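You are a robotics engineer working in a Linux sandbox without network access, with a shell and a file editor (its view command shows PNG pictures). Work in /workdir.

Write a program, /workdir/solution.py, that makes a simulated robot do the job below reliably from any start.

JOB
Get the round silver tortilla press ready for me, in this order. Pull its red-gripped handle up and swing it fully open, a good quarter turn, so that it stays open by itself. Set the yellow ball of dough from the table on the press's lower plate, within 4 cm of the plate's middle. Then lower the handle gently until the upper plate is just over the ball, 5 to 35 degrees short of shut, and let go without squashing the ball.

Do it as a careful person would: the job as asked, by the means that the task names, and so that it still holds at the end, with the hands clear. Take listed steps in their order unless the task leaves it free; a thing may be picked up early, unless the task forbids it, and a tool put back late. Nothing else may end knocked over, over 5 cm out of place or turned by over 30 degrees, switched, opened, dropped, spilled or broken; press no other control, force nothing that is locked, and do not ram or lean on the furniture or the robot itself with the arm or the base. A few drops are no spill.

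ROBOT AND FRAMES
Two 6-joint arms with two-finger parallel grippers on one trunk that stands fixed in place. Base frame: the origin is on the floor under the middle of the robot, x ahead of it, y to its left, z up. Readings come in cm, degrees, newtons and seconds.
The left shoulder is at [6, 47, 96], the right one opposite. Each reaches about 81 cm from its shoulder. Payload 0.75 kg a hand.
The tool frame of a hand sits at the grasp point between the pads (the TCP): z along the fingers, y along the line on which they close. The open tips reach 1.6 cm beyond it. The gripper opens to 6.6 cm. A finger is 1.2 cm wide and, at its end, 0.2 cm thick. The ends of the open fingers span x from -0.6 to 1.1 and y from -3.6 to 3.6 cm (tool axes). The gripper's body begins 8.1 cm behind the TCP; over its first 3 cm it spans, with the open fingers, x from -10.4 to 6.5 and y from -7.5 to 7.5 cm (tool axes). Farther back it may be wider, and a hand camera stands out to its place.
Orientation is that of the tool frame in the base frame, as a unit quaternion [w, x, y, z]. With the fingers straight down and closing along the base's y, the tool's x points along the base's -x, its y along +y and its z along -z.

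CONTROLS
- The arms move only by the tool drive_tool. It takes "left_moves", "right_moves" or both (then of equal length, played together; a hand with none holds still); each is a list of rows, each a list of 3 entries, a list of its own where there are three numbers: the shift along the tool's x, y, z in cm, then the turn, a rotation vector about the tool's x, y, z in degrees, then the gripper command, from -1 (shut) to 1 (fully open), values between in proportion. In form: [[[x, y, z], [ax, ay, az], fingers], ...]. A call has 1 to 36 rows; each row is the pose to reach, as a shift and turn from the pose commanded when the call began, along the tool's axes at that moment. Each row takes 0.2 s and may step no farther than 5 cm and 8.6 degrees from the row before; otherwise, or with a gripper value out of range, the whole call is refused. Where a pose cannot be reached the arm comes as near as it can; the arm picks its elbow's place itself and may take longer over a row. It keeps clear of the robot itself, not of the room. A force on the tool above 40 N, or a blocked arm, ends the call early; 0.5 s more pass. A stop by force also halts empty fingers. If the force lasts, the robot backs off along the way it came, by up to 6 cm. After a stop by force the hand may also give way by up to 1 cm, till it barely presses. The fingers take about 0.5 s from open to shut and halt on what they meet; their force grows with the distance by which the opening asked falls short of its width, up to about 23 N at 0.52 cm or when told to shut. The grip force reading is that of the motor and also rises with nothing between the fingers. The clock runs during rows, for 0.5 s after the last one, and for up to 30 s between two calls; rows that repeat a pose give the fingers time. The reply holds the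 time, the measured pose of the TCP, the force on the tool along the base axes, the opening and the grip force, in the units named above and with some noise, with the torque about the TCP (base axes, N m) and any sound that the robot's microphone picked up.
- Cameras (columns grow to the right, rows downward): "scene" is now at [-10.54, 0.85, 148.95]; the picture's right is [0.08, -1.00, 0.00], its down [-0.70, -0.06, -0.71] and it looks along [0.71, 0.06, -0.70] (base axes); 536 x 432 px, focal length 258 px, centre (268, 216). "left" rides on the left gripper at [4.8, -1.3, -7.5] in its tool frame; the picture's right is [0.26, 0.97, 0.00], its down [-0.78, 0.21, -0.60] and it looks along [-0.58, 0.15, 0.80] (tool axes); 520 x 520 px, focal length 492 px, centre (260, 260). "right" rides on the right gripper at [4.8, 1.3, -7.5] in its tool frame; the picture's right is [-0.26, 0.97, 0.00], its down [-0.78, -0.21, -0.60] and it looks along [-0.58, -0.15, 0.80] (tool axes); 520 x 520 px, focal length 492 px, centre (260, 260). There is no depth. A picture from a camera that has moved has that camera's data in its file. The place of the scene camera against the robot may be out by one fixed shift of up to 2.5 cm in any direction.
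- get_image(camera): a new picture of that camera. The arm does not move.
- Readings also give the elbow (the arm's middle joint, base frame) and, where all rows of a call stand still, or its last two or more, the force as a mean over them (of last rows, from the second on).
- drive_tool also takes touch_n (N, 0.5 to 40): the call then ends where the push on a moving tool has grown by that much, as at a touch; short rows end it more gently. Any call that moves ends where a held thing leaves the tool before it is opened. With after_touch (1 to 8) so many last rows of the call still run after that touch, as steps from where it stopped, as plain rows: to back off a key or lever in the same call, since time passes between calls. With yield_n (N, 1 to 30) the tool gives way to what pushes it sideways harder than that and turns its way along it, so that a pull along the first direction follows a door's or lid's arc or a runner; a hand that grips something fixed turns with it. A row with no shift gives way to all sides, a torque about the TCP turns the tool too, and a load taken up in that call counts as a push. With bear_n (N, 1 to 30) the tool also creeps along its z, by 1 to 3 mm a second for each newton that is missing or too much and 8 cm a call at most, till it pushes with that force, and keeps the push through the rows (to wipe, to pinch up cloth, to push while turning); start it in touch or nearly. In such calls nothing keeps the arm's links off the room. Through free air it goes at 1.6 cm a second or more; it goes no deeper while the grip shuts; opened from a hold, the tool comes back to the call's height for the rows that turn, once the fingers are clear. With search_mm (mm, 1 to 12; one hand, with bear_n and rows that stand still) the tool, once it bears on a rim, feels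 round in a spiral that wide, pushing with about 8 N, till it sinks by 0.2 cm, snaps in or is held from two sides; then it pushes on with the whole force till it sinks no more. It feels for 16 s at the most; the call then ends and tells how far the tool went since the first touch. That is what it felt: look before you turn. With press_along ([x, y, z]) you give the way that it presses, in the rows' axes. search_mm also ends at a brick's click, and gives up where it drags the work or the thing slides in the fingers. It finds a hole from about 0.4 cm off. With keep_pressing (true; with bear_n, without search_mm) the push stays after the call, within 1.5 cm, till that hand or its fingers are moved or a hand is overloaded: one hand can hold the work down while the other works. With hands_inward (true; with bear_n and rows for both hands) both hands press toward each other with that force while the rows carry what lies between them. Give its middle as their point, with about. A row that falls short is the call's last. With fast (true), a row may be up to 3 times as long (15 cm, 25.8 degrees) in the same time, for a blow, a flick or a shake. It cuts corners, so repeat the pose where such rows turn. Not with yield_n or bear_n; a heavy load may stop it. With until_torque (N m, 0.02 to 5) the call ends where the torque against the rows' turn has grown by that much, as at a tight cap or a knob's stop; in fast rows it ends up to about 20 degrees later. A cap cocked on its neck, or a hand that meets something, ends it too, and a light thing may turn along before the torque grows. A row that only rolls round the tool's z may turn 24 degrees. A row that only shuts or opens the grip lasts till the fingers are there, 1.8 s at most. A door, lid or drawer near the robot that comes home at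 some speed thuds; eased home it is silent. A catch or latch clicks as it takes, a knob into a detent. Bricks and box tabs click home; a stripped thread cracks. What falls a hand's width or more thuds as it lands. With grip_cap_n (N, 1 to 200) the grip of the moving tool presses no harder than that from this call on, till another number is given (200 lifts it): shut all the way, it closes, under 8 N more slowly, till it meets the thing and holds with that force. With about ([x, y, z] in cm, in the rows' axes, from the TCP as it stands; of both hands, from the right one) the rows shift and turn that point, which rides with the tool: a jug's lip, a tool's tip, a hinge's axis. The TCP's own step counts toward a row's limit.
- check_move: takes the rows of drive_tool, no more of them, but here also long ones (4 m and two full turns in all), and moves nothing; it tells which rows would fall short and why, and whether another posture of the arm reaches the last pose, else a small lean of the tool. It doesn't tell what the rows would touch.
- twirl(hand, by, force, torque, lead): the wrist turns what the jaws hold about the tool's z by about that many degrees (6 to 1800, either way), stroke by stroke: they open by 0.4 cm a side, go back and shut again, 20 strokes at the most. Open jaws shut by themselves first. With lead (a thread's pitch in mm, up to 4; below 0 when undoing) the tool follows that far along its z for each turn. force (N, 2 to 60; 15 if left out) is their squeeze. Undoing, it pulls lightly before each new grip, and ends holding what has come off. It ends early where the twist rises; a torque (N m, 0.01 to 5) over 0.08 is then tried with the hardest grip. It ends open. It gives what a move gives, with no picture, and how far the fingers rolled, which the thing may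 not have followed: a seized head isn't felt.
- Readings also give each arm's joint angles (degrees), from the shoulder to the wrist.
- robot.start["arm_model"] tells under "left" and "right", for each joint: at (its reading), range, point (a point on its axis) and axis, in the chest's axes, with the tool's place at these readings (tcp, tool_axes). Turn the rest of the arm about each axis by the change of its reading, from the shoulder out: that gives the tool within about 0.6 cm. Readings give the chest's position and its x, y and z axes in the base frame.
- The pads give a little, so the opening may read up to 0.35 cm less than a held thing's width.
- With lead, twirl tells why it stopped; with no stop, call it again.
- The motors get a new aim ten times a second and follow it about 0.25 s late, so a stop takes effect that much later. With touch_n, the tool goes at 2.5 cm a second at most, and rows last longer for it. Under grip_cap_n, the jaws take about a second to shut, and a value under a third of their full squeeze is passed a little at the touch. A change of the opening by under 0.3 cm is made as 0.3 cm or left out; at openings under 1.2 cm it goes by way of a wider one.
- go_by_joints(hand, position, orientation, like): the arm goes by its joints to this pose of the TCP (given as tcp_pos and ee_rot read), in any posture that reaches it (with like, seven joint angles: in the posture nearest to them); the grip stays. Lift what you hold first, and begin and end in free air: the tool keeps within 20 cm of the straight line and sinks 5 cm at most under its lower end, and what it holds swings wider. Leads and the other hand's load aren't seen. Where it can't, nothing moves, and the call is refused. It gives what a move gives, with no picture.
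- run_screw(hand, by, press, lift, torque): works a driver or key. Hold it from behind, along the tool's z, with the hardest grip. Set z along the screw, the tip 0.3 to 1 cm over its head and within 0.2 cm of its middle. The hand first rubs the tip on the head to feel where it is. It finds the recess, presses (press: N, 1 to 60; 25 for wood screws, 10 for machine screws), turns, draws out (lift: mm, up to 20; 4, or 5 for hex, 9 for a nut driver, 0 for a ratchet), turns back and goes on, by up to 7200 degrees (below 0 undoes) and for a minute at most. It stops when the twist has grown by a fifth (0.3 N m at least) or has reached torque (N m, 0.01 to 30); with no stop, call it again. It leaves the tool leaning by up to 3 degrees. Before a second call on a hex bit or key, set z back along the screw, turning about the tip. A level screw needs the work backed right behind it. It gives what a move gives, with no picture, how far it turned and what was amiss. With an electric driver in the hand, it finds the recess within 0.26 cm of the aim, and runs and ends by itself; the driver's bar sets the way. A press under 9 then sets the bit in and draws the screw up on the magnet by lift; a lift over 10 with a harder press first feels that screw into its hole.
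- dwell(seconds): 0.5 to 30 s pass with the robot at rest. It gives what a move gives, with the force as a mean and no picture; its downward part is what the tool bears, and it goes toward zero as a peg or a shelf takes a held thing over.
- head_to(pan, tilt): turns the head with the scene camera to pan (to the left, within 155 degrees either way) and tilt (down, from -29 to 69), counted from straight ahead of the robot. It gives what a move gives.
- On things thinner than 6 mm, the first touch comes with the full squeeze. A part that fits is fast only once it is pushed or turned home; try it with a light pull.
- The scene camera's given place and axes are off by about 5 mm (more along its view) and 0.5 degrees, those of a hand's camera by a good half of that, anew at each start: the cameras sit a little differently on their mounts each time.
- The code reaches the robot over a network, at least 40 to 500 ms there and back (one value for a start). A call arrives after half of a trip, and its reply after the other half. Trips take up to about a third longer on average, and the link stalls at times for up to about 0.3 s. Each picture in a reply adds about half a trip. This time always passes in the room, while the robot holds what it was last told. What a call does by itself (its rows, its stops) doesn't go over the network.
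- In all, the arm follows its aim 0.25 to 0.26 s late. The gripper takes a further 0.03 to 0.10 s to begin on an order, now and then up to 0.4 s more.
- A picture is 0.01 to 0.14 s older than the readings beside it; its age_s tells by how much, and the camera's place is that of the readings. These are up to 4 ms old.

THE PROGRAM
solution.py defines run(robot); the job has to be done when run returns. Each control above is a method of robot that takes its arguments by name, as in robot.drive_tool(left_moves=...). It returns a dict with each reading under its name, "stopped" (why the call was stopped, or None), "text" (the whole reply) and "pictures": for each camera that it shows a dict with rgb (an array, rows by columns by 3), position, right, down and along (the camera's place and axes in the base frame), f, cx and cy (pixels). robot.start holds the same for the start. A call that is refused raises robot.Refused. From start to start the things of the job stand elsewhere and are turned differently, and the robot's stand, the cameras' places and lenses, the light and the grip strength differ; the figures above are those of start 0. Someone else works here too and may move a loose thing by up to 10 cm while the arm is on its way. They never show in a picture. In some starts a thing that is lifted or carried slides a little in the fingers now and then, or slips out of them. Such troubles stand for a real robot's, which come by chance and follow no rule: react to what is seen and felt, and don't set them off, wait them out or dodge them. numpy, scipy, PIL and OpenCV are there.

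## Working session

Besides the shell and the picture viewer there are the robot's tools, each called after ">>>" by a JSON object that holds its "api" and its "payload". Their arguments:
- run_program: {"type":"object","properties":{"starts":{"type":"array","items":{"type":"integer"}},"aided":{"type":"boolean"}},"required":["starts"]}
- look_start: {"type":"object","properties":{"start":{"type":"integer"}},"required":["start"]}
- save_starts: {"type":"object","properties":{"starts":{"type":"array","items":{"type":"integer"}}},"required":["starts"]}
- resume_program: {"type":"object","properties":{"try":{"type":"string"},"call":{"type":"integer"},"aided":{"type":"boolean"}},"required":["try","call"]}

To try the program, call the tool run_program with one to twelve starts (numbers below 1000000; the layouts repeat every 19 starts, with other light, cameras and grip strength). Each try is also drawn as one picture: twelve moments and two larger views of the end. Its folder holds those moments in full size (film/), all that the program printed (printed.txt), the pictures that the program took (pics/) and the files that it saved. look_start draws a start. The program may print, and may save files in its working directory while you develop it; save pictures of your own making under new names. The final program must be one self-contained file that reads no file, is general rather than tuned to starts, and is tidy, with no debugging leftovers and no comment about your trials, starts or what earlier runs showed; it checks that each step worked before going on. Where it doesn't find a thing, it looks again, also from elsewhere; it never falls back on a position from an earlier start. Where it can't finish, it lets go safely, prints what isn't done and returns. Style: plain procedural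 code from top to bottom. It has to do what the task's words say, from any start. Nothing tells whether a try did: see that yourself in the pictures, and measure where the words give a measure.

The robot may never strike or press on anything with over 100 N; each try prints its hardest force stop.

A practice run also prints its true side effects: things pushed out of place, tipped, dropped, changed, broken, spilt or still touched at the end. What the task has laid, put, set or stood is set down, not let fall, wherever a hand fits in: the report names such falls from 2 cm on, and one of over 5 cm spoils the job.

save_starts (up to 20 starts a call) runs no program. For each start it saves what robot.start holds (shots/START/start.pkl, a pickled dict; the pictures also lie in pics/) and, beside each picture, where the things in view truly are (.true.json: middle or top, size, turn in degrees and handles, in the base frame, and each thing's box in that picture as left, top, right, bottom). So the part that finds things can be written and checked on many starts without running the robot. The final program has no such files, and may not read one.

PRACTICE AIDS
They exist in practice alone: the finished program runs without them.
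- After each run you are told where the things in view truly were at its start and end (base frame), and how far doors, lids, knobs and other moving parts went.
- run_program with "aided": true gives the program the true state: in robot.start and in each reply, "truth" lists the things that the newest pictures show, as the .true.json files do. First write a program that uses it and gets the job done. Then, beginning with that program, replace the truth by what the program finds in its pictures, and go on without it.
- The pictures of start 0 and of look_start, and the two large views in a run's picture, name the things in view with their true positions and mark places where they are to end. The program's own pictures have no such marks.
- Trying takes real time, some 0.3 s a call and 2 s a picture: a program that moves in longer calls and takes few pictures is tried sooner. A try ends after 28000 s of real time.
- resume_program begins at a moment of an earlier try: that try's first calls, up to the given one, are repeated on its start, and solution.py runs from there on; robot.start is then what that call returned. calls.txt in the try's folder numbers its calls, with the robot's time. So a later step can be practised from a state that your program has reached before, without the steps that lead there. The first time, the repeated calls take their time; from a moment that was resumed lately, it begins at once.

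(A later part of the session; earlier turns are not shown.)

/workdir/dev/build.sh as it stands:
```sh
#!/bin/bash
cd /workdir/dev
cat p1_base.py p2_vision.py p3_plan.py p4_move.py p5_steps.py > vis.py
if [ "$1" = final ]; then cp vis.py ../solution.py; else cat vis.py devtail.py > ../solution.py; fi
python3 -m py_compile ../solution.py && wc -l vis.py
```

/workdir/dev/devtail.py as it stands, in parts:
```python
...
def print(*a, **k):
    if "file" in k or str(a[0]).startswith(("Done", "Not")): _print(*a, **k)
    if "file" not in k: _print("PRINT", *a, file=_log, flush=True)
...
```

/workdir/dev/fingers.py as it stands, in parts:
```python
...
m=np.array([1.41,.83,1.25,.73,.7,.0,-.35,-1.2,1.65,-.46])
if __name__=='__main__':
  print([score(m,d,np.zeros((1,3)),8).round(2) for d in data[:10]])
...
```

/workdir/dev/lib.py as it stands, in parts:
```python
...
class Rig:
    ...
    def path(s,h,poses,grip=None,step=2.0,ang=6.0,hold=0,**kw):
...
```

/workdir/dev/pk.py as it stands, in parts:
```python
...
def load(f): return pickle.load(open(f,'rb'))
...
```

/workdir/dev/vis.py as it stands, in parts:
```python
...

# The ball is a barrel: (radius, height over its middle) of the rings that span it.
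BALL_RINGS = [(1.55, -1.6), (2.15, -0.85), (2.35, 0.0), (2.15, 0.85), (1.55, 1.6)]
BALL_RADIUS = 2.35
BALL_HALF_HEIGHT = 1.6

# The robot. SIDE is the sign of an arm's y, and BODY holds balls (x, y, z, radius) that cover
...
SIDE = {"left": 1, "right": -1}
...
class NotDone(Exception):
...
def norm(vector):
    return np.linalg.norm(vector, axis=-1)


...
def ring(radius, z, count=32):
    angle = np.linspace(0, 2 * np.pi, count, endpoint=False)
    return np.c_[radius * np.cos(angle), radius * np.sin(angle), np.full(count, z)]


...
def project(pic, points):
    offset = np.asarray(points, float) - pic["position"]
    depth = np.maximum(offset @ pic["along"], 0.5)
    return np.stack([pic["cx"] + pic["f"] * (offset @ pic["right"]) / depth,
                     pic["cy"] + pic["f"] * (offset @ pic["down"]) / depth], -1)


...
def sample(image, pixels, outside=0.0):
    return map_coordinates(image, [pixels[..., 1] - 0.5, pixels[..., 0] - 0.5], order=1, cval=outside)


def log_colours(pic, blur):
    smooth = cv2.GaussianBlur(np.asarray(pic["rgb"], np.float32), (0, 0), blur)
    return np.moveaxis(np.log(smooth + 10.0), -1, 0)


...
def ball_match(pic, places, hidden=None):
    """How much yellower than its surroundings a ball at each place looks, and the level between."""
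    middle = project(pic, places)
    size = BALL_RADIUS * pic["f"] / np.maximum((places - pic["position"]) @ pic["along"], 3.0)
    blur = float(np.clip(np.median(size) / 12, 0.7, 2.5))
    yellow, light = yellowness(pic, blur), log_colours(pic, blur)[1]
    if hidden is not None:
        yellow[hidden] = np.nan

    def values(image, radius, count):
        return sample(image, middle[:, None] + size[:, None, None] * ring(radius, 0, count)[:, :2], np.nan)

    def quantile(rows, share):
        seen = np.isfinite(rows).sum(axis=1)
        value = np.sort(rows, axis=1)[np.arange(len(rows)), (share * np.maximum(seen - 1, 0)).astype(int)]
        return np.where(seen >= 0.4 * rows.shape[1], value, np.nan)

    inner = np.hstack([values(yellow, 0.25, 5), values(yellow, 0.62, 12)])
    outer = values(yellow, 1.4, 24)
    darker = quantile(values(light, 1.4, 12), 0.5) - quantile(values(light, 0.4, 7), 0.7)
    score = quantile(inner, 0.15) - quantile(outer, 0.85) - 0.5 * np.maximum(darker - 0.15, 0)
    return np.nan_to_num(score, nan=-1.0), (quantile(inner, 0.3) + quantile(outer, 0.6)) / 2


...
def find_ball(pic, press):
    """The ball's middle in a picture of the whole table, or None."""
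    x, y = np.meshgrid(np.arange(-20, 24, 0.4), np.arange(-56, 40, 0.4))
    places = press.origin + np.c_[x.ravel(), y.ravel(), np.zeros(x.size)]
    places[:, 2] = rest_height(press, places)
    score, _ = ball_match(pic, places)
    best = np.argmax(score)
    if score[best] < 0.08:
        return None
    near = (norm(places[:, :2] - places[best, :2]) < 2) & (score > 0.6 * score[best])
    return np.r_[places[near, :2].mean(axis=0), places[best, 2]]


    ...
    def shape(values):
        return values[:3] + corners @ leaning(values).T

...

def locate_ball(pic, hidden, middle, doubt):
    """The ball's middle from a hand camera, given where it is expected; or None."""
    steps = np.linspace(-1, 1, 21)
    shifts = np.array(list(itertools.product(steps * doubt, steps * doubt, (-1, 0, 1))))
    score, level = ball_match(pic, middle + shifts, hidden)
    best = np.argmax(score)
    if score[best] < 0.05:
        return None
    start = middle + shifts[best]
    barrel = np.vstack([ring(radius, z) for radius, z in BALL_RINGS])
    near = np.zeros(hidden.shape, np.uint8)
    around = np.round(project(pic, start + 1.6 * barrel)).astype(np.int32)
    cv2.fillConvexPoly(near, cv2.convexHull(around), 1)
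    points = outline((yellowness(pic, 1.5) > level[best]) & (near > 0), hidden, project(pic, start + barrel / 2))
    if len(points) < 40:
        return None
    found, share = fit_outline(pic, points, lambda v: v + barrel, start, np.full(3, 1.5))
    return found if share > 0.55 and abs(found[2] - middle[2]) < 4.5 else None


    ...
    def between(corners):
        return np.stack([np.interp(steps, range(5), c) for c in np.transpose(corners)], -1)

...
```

View /tmp/m.png

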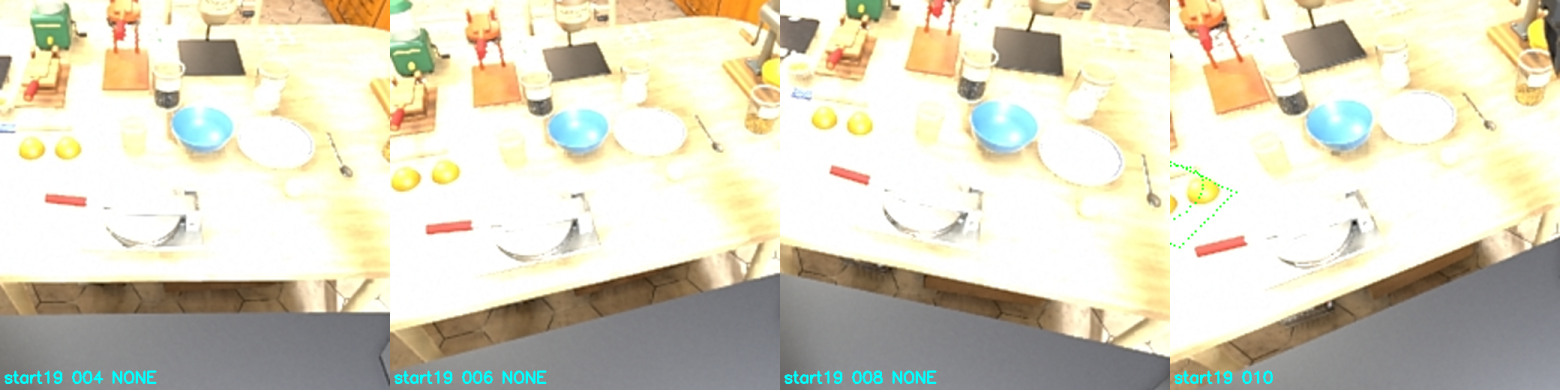

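```bash
cd /workdir/dev; cat > t_ball.py <<'EOF'
import pickle,glob,cv2,numpy as np,sys
from vis import *
np.set_printoptions(suppress=True,linewidth=200)
def feats(pic,blur=1.0):
    r,g,b=log_colours(pic,blur)
    return [0.5*g,2*(g-b),3*(r-g)]
def rim(pic,place,shape,count=80):
    hull=shape[cv2.convexHull(project(pic,place+shape).astype(np.float32),returnPoints=False)[:,0]]
    hull=np.vstack([hull,hull[:1]]);way=np.r_[0,np.cumsum(norm(np.diff(project(pic,place+hull),axis=0)))]
    s=np.linspace(0,way[-1],count,endpoint=False)
    P=np.stack([np.interp(s,way,c) for c in hull.T],-1)
    u=project(pic,place+P);e=np.roll(u,-1,0)-np.roll(u,1,0);e/=norm(e)[:,None]
    return P,np.c_[e[:,1],-e[:,0]]
def score(pic,F,places,shape,gap):
    P,n=rim(pic,places[0],shape)
    u=project(pic,places[:,None]+P)
    d=np.stack([sample(f,u-gap*n,np.nan)-sample(f,u+gap*n,np.nan) for f in F],-1)
    m=norm(d);y=d[...,1]-d[...,2]
    v=m/(m+0.12)+0.5*y/(abs(y)+0.2)
    return np.where(np.isfinite(v),v,0.35).mean(1)
def fit(pic,hidden,start,shape):
    rng=np.random.default_rng(0);F=feats(pic)
    for f in F: f[hidden]=np.nan
    b=start;px=pic['f']/norm(start-pic['position']);A=np.array([pic['right'],pic['down'],(start-pic['position'])/norm(start-pic['position'])*norm(start-pic['position'])/BALL_RADIUS*.7])
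    for sp in np.geomspace(.3,.02,7):
        T=b+np.vstack([np.zeros(3),rng.normal(size=(200,3))*sp@A]);s=score(pic,F,T,shape,max(2,sp*px*.7));b=T[s.argmax()]
    return b,s.max()
def mk(m): return np.vstack([ring(m[0],-1.6),ring(m[3],m[1]),ring(m[2],1.6)])
D=[]
for f in sorted(glob.glob('../runs/01*/locate_ball_*.pkl')):
    n,a,r,T=pickle.load(open(f,'rb'));D.append((f,a,r))
if __name__=='__main__':
    from scipy.optimize import minimize
    m=np.array([1.7,0,1.8,2.35])
    near=[d for d in D if norm(d[1][2]-d[1][0]['position'])<13 and not any(k in d[0] for k in('8/locate_ball_1','8/locate_ball_09'))]
    for it in range(3):
        B=[fit(a[0],a[1],a[2] if r is None else r,mk(m)) for f,a,r in near]
        Fs=[feats(a[0]) for f,a,r in near]
        for F,(f,a,r) in zip(Fs,near):
            for x in F: x[a[1]]=np.nan
        g=lambda m3:-sum(score(a[0],F,b[0][None],mk(np.r_[m3,2.35]),2.0)[0] for F,(f,a,r),b in zip(Fs,near,B))
        m[:3]=minimize(g,m[:3],method='Powell',options=dict(direc=np.eye(3)*.03,xtol=.01,maxiter=3)).x
        print(m.round(2),np.mean([b[1] for b in B]))
    ims=[]
    for (f,a,r),b in zip(near,B):
        im=a[0]['rgb'].copy();cv2.polylines(im,[cv2.convexHull(np.round((project(a[0],b[0]+mk(m))-.5)*16).astype(np.int32))],True,(0,255,0),1,cv2.LINE_AA,4)
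        cv2.putText(im,'%s %.2f'%(f[-7:-4],b[1]),(120,370),0,.7,(0,255,255),2);ims.append(im[:380,90:470])
        print(f[8:],(b[0]-a[2]).round(2),r is not None and (b[0]-r).round(2),round(b[1],2))
    while len(ims)%5: ims.append(ims[0]*0)
    cv2.imwrite('/tmp/m.png',cv2.resize(np.vstack([np.hstack(ims[i:i+5]) for i in range(0,len(ims),5)])[:,:,::-1],None,fx=.8,fy=.8,interpolation=cv2.INTER_AREA))
EOF
python3 t_ball.py
```

```text
[ 1.7  -0.02  1.8   2.35] 0.8231929
[ 1.71 -0.02  1.79  2.35] 0.8251445
[ 1.72 -0.03  1.79  2.35] 0.8259515
010_start0/locate_ball_043.pkl [0.24 0.07 0.19] [-0.01  0.01  0.18] 1.04
010_start0/locate_ball_046.pkl [-0.29  0.13 -0.12] [-0.02 -0.05  0.02] 0.7
010_start0/locate_ball_049.pkl [-0.3   0.17 -0.06] [-0.02 -0.06  0.03] 0.79
011_start18/locate_ball_038.pkl [ 0.26  0.37 -0.27] False 0.92
011_start18/locate_ball_048.pkl [ 0.33  0.35 -0.35] False 0.94
011_start18/locate_ball_059.pkl [0.14 0.21 0.23] [-0.01  0.01  0.14] 1.03
011_start18/locate_ball_065.pkl [-0.51 -0.32 -0.11] [-0.02  0.    0.14] 0.83
011_start18/locate_ball_067.pkl [-0.17 -0.02 -2.39] [-0.01 -0.    0.05] 0.72
011_start18/locate_ball_084.pkl [ 0.12  0.01 -0.27] [ 0.08 -0.07 -0.13] 0.92
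011_start18/locate_ball_088.pkl [-0.18 -0.09 -0.5 ] [ 0.26 -0.26 -0.16] 0.69
011_start7/locate_ball_078.pkl [ 0.2  -0.1  -0.33] [ 0.26 -0.1  -0.2 ] 0.89
011_start7/locate_ball_081.pkl [-0.17 -0.08 -0.27] [ 0.3  -0.08 -0.14] 0.67
011_start7/locate_ball_084.pkl [-0.11 -0.07 -0.15] [ 0.35 -0.11 -0.19] 0.7
011_start8/locate_ball_060.pkl [0.01 0.23 0.22] [ 0.   -0.    0.15] 1.01
011_start8/locate_ball_064.pkl [ 0.03 -0.4  -0.02] [-0.04 -0.01  0.11] 0.7
011_start8/locate_ball_066.pkl [ 0.03 -0.46 -0.05] [-0.04 -0.01  0.13] 0.68
011_start8/locate_ball_085.pkl [ 0.41 -0.15 -0.31] False 0.82
```

View /tmp/m.png

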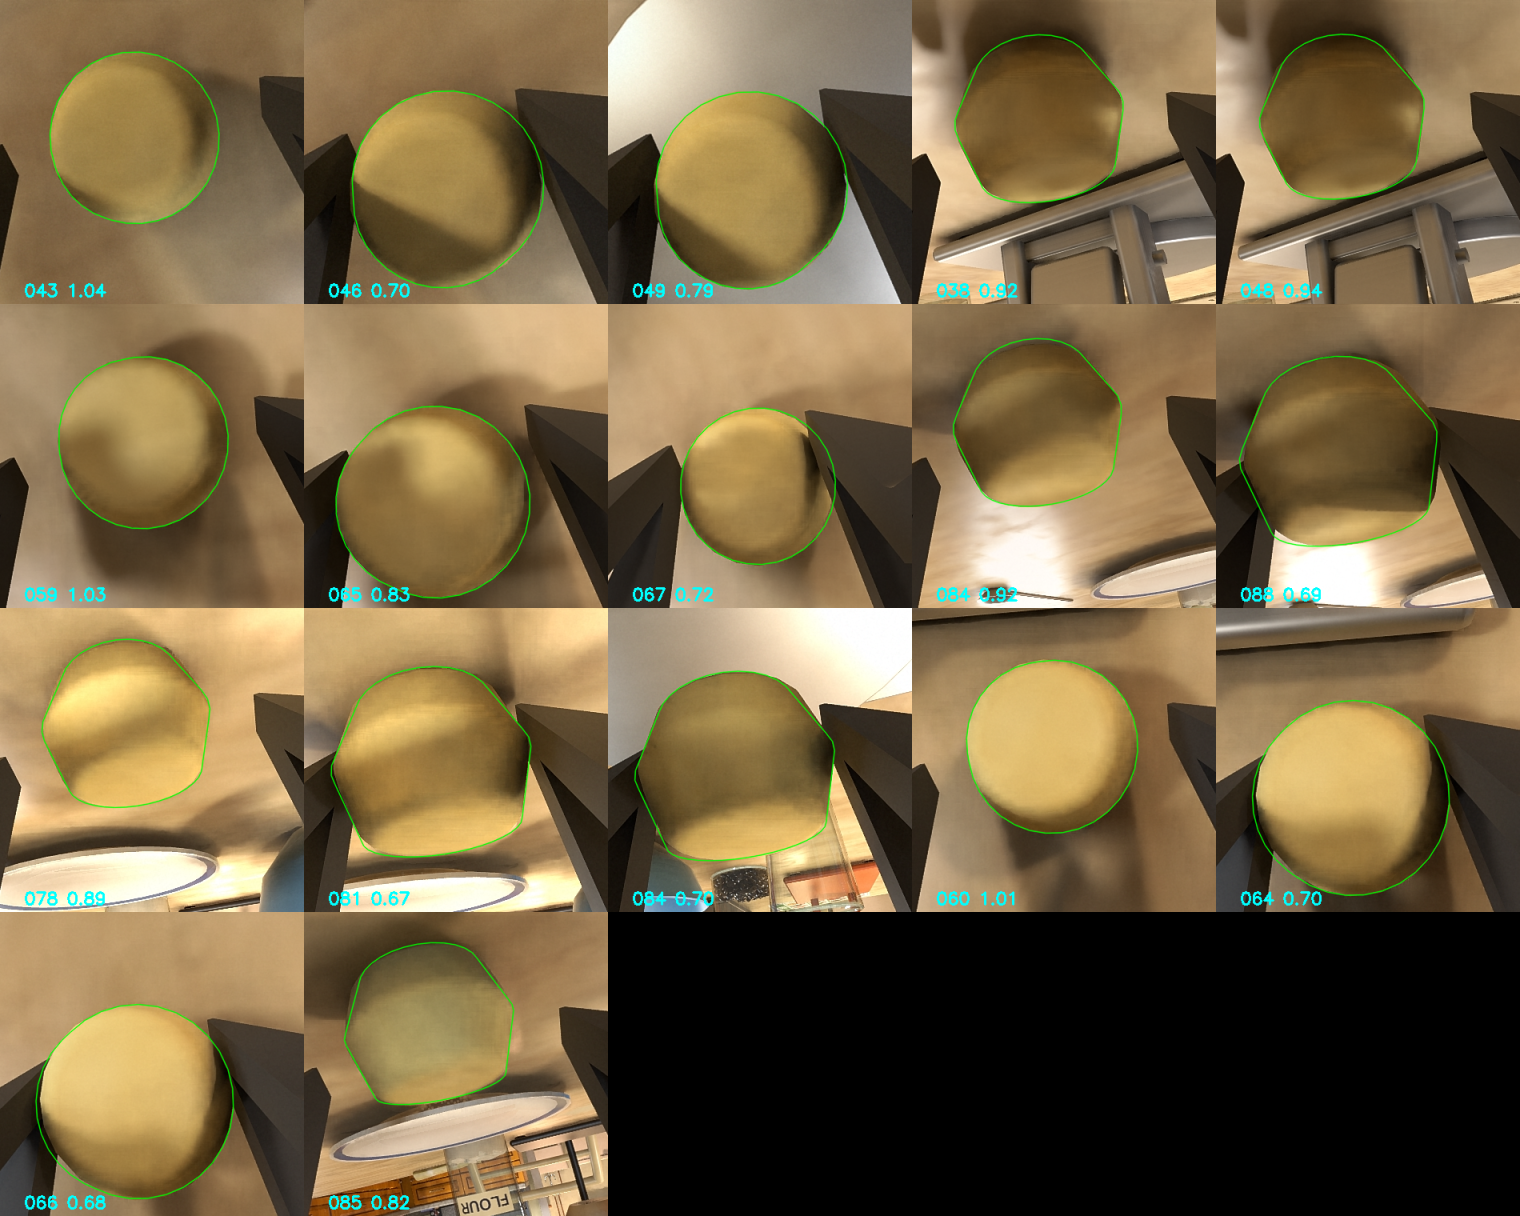

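```bash
cd /workdir/dev; cp -r /workdir/dev /workdir/dev_v1; python3 - <<'EOF'
import re
s=open('p1_base.py').read()
s=s.replace('''# The ball is a barrel: (radius, height over its middle) of the rings that span it.
BALL_RINGS = [(1.55, -1.6), (2.15, -0.85), (2.35, 0.0), (2.15, 0.85), (1.55, 1.6)]
BALL_RADIUS = 2.35
BALL_HALF_HEIGHT = 1.6
''','''# The ball has a flat top and bottom and is widest at its middle.
BALL_RADIUS = 2.35
BALL_END_RADIUS = 1.77
BALL_HALF_HEIGHT = 1.6
''')
open('p1_base.py','w').write(s)
s=open('p2_vision.py').read()
a=s.index('def locate_ball(')
s=s[:a]+'''def edge_normals(pixels):
    """Unit normals of a line of pixels, to the right as the line runs."""
    way = np.gradient(pixels, axis=-2)
    return way[..., ::-1] * [1, -1] / norm(way)[..., None]


def refine(score, start, spreads, axes=np.eye(3)):
    """Climb a score by ever finer random tries. score takes the tries and their spread."""
    rng, best = np.random.default_rng(0), np.asarray(start, float)
    for spread in spreads:
        tries = best + np.vstack([np.zeros(len(best)), spread * rng.normal(size=(150, len(best))) @ axes])
        scores = score(tries, spread)
        best = tries[np.argmax(scores)]
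    return best, scores.max()


def locate_ball(pic, hidden, middle, doubt):
    """The ball's middle from a hand camera, given where it is expected; or None."""
    red, green, blue = log_colours(pic, 1.0)
    colours = np.where(hidden, np.nan, [0.5 * green, 2 * (green - blue), 3 * (red - green)])
    shape = np.vstack([ring(BALL_RADIUS, 0), *(ring(BALL_END_RADIUS, z * BALL_HALF_HEIGHT) for z in (-1, 1))])
    sight = middle - pic["position"]

    def outline_match(places, spread):
        pixels = project(pic, places[0] + shape)
        hull = cv2.convexHull(pixels.astype(np.float32), returnPoints=False)[:, 0]
        hull = np.r_[hull, hull[0]]
        way = np.r_[0, np.cumsum(norm(np.diff(pixels[hull], axis=0)))]
        rim = np.stack([np.interp(np.linspace(0, way[-1], 80), way, c) for c in shape[hull].T], -1)
        pixels = project(pic, places[:, None] + rim)
        gap = max(0.7 * spread * pic["f"] / norm(sight), 2.0) * edge_normals(pixels[0])
        step = np.stack([sample(c, pixels - gap, np.nan) - sample(c, pixels + gap, np.nan) for c in colours], -1)
        yellower = step[..., 1] - step[..., 2]
        match = norm(step) / (norm(step) + 0.12) + 0.5 * yellower / (abs(yellower) + 0.2)
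        return np.nansum(match, axis=1) / np.maximum(np.isfinite(match).sum(axis=1), 40)

    steps = np.linspace(-doubt, doubt, 21)
    places = middle + np.array(list(itertools.product(steps, steps, (-1, 0, 1))))
    axes = np.array([pic["right"], pic["down"], 0.7 * sight / BALL_RADIUS])
    fits = [refine(outline_match, start, np.geomspace(0.4, 0.02, 8), axes)
            for start in (middle, places[np.argmax(ball_match(pic, places, hidden))])]
    found, match = max(fits, key=lambda fit: fit[1])
    locate_ball.match = match
    return found if match > 0.68 and abs(found[2] - middle[2]) < 4.5 else None


def camera_error(pic, pos, rot, hand, opening):
    """How far a hand camera is from its given place, in the tool frame, judged by its open fingers."""
    light = np.log(cv2.GaussianBlur(np.max(pic["rgb"], axis=2).astype(np.float32), (0, 0), 1.2) + 10)
    edges, sides = [], []
    for side in (-1, 1):
        corners = np.array([[1.57, 0.52, -1.0], [0.84, 0.02, 1.62], [-0.17, 0, 1.62], [-0.69, 0, -2.0]])
        corners[3, 0] -= 0.24 * side * SIDE[hand]
        corners[:, 1] = side * (corners[:, 1] + opening / 2)
        edges += list(np.linspace(corners[:-1], corners[1:], 12, axis=1)[:, 1:-1])
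        sides += [-side] * 3

    def contrast(errors, spread):
        pixels = project(pic, pos + (np.array(edges) - errors[:, None, None]) @ rot.T)
        gap = max(30 * spread, 1.2) * np.array(sides)[:, None, None] * edge_normals(pixels)
        step = sample(light, pixels + gap, np.nan) - sample(light, pixels - gap, np.nan)
        return np.nan_to_num(step).clip(-1, 1).mean(axis=(1, 2))

    error, match = refine(contrast, np.zeros(3), np.geomspace(0.3, 0.01, 9))
    camera_error.match = match
    return error if match > 0.25 and norm(error) < 1.3 else np.zeros(3)
'''
s=s.replace('''    """How much yellower than its surroundings a ball at each place looks, and the level between."""''','''    """How much yellower than its surroundings a ball at each place looks."""''')
s=s.replace('''    return np.nan_to_num(score, nan=-1.0), (quantile(inner, 0.3) + quantile(outer, 0.6)) / 2''','''    return np.nan_to_num(score, nan=-1.0)''')
s=s.replace("score, _ = ball_match(pic, places)","score = ball_match(pic, places)")
open('p2_vision.py','w').write(s)
s=open('pk.py').read()
s=s.replace("barrel = np.vstack([ring(radius, z) for radius, z in BALL_RINGS])","barrel = np.vstack([ring(BALL_RADIUS, 0), *(ring(BALL_END_RADIUS, z * BALL_HALF_HEIGHT) for z in (-1, 1))])")
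open('pk.py','w').write(s)
EOF
./build.sh; cat > t_ball2.py <<'EOF'
import pickle,glob,cv2,numpy as np,sys,time
from vis import *
np.set_printoptions(suppress=True,linewidth=200)
rng=np.random.default_rng(1)
for f in sorted(glob.glob(sys.argv[1])):
    n,a,r,T=pickle.load(open(f,'rb'));t=time.time()
    b=locate_ball(*a);m=locate_ball.match;t=time.time()-t
    out=[]
    if b is not None:
      for k in range(3):
        c=locate_ball(a[0],a[1],b+rng.uniform(-1,1,3)*[a[3]*.8,a[3]*.8,min(a[3]*.6,2)],a[3]);out.append(None if c is None else round(float(norm(c-b)),2))
    neg=[]
    if b is not None:
      for k in range(3):
        an=rng.uniform(0,7);c=locate_ball(a[0],a[1],b+np.array([np.cos(an),np.sin(an),0])*(a[3]*1.4+5),a[3]);neg.append((round(float(locate_ball.match),2),None if c is None else round(float(norm(c-b)),1)))
    print(f[8:],a[3],b is not None and (b-a[2]).round(2),'%.2f %.1fs'%(m,t),out,neg)
EOF
python3 t_ball2.py '../runs/01*/locate_ball_0[0-9]*.pkl'; python3 - <<'EOF'
import sys;sys.path.insert(0,'/workdir/dev')
import fingers,numpy as np
from vis import *
m=np.array([1.63,0.51,1.51,0.54,0.84,0.02,-0.17,-0.93,1.62,-0.45]);E=[]
for d in fingers.data:
    e=camera_error(d[1],np.zeros(3),np.eye(3),d[0],d[3]);E.append((norm(e-fingers.fit(m,d)[0]),camera_error.match,norm(e)))
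E=np.array(E);print(np.sort(E,0)[[0,1,39,-3,-2,-1]].round(2))
EOF
```

```text
1036 vis.py
010_start0/locate_ball_036.pkl 5.0 [-2.83  1.29  0.04] 1.04 0.1s [0.03, 0.01, 0.01] [(0.39, None), (0.23, None), (0.2, None)]
010_start0/locate_ball_040.pkl 2.0 [ 0.74  0.15 -0.01] 1.03 0.1s [0.01, 0.04, 0.02] [(0.19, None), (0.26, None), (0.2, None)]
010_start0/locate_ball_043.pkl 1.0 [0.23 0.07 0.18] 1.03 0.1s [0.01, 0.01, 0.01] [(0.22, None), (0.24, None), (0.22, None)]
010_start0/locate_ball_046.pkl 1.0 [-0.3   0.14 -0.09] 1.01 0.1s [0.02, 0.02, 0.02] [(0.25, None), (0.23, None), (0.19, None)]
010_start0/locate_ball_049.pkl 1.0 [-0.31  0.18 -0.02] 1.17 0.1s [0.0, 0.01, 0.0] [(0.19, None), (0.2, None), (0.26, None)]
011_start18/locate_ball_032.pkl 5.0 [-0.98  0.83 -0.23] 0.97 0.1s [0.01, 0.01, 0.02] [(0.32, None), (0.56, None), (0.41, None)]
011_start18/locate_ball_035.pkl 2.0 [ 0.58  0.6  -0.07] 0.94 0.1s [0.01, 0.0, 0.02] [(0.61, None), (0.25, None), (0.5, None)]
011_start18/locate_ball_038.pkl 1.0 [ 0.27  0.4  -0.27] 0.94 0.1s [0.01, 0.0, 0.02] [(0.4, None), (0.51, None), (0.23, None)]
011_start18/locate_ball_043.pkl 5.0 [-1.05  0.88 -0.22] 0.97 0.1s [0.01, 0.02, 0.0] [(0.34, None), (0.38, None), (0.55, None)]
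011_start18/locate_ball_046.pkl 2.0 [ 0.55  0.57 -0.07] 0.94 0.1s [0.01, 0.02, 0.01] [(0.46, None), (0.35, None), (0.28, None)]
011_start18/locate_ball_048.pkl 1.0 [ 0.34  0.38 -0.34] 0.94 0.1s [0.01, 0.01, 0.01] [(0.57, None), (0.48, None), (0.32, None)]
011_start18/locate_ball_053.pkl 5.0 [-0.74 -0.15 -0.58] 1.03 0.1s [0.01, 0.01, 0.01] [(0.63, None), (0.49, None), (0.31, None)]
011_start18/locate_ball_056.pkl 2.0 [-0.24  0.56  0.22] 1.01 0.1s [0.01, 0.02, 0.02] [(0.18, None), (0.24, None), (0.19, None)]
011_start18/locate_ball_059.pkl 1.0 [0.13 0.22 0.25] 1.02 0.1s [0.02, 0.01, 0.0] [(0.29, None), (0.2, None), (0.18, None)]
011_start18/locate_ball_065.pkl 1.0 [-0.51 -0.31 -0.12] 1.00 0.1s [0.01, 0.01, 0.01] [(0.14, None), (0.21, None), (0.17, None)]
011_start18/locate_ball_067.pkl 1.0 [-0.2  -0.01 -2.4 ] 1.06 0.1s [0.01, 0.02, 0.02] [(0.24, None), (0.13, None), (0.24, None)]
011_start18/locate_ball_079.pkl 5.0 [1.38 0.16 0.54] 1.02 0.1s [0.03, 0.01, 0.01] [(0.24, None), (0.46, None), (0.22, None)]
011_start18/locate_ball_082.pkl 2.0 [ 0.02 -0.31 -0.55] 0.98 0.1s [0.02, 0.01, 0.02] [(0.31, None), (0.33, None), (0.25, None)]
011_start18/locate_ball_084.pkl 1.0 [ 0.13  0.   -0.24] 0.91 0.1s [0.0, 0.01, 0.01] [(0.34, None), (0.13, None), (0.26, None)]
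011_start18/locate_ball_088.pkl 1.0 [-0.07 -0.01 -0.51] 0.94 0.1s [0.0, 0.0, 0.0] [(0.94, 0.0), (0.94, 0.0), (0.94, 0.0)]
011_start18/locate_ball_091.pkl 1.0 [-0.56  0.14 -0.39] 0.79 0.1s [0.01, 0.03, 0.02] [(0.49, None), (0.06, None), (0.33, None)]
011_start7/locate_ball_071.pkl 5.0 [-0.86 -0.13 -1.46] 1.01 0.1s [0.03, 0.01, 0.03] [(0.43, None), (0.27, None), (0.38, None)]
011_start7/locate_ball_075.pkl 2.0 [ 0.26 -0.07 -0.61] 0.95 0.1s [0.01, 0.01, 0.01] [(0.53, None), (0.32, None), (0.38, None)]
011_start7/locate_ball_078.pkl 1.0 [ 0.24 -0.1  -0.32] 0.88 0.1s [0.01, 0.01, 0.01] [(0.48, None), (0.48, None), (0.38, None)]
011_start7/locate_ball_081.pkl 1.0 [-0.1  -0.08 -0.28] 0.92 0.1s [0.02, 0.0, 0.01] [(0.32, None), (0.91, 0.0), (0.24, None)]
011_start7/locate_ball_084.pkl 1.0 [-0.02 -0.07 -0.17] 0.98 0.1s [0.02, 0.01, 0.02] [(0.54, None), (0.16, None), (0.23, None)]
011_start8/locate_ball_052.pkl 5.0 [-0.65 -1.96 -1.73] 1.02 0.1s [0.06, 0.06, 0.05] [(0.37, None), (0.37, None), (0.37, None)]
011_start8/locate_ball_055.pkl 2.0 [-0.51  0.64  0.18] 1.00 0.1s [0.01, 0.01, 0.0] [(0.39, None), (0.39, None), (0.21, None)]
011_start8/locate_ball_060.pkl 1.0 [0.01 0.24 0.26] 1.00 0.1s [0.02, 0.02, 0.01] [(0.26, None), (0.34, None), (0.26, None)]
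011_start8/locate_ball_064.pkl 1.0 [ 0.04 -0.39 -0.05] 1.02 0.1s [0.01, 0.01, 0.01] [(0.15, None), (0.37, None), (0.39, None)]
011_start8/locate_ball_066.pkl 1.0 [ 0.03 -0.46 -0.06] 1.03 0.1s [0.01, 0.01, 0.01] [(0.18, None), (0.12, None), (0.19, None)]
011_start8/locate_ball_078.pkl 5.0 [ 0.37 -0.36  0.55] 0.96 0.1s [0.01, 0.04, 0.04] [(0.48, None), (0.4, None), (0.45, None)]
011_start8/locate_ball_082.pkl 2.0 [ 0.38 -0.42 -0.49] 0.90 0.1s [0.01, 0.01, 0.01] [(0.41, None), (0.44, None), (0.13, None)]
011_start8/locate_ball_085.pkl 1.0 [ 0.44 -0.15 -0.29] 0.83 0.1s [0.01, 0.0, 0.0] [(0.28, None), (0.26, None), (0.46, None)]
011_start8/locate_ball_090.pkl 5.0 [ 0.38 -0.35  0.56] 0.94 0.1s [0.01, 0.01, 0.01] [(0.35, None), (0.47, None), (0.48, None)]
011_start8/locate_ball_093.pkl 2.0 [ 0.33 -0.41 -0.49] 0.90 0.1s [0.02, 0.02, 0.02] [(0.38, None), (0.14, None), (0.46, None)]
011_start8/locate_ball_095.pkl 1.0 [ 0.5  -0.12 -0.28] 0.83 0.1s [0.0, 0.01, 0.01] [(0.45, None), (0.44, None), (0.48, None)]
011_start9/locate_ball_096.pkl 5.0 [-1.82  3.29  1.91] 1.06 0.1s [0.05, 0.03, 0.01] [(0.16, None), (0.2, None), (0.58, None)]
011_start9/locate_ball_099.pkl 2.0 False 0.16 0.1s [] []
[[0.   0.43 0.11]
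 [0.01 0.43 0.11]
 [0.02 0.6  0.33]
 [0.05 0.69 0.67]
 [0.05 0.69 0.79]
 [0.05 0.7  0.82]]
```

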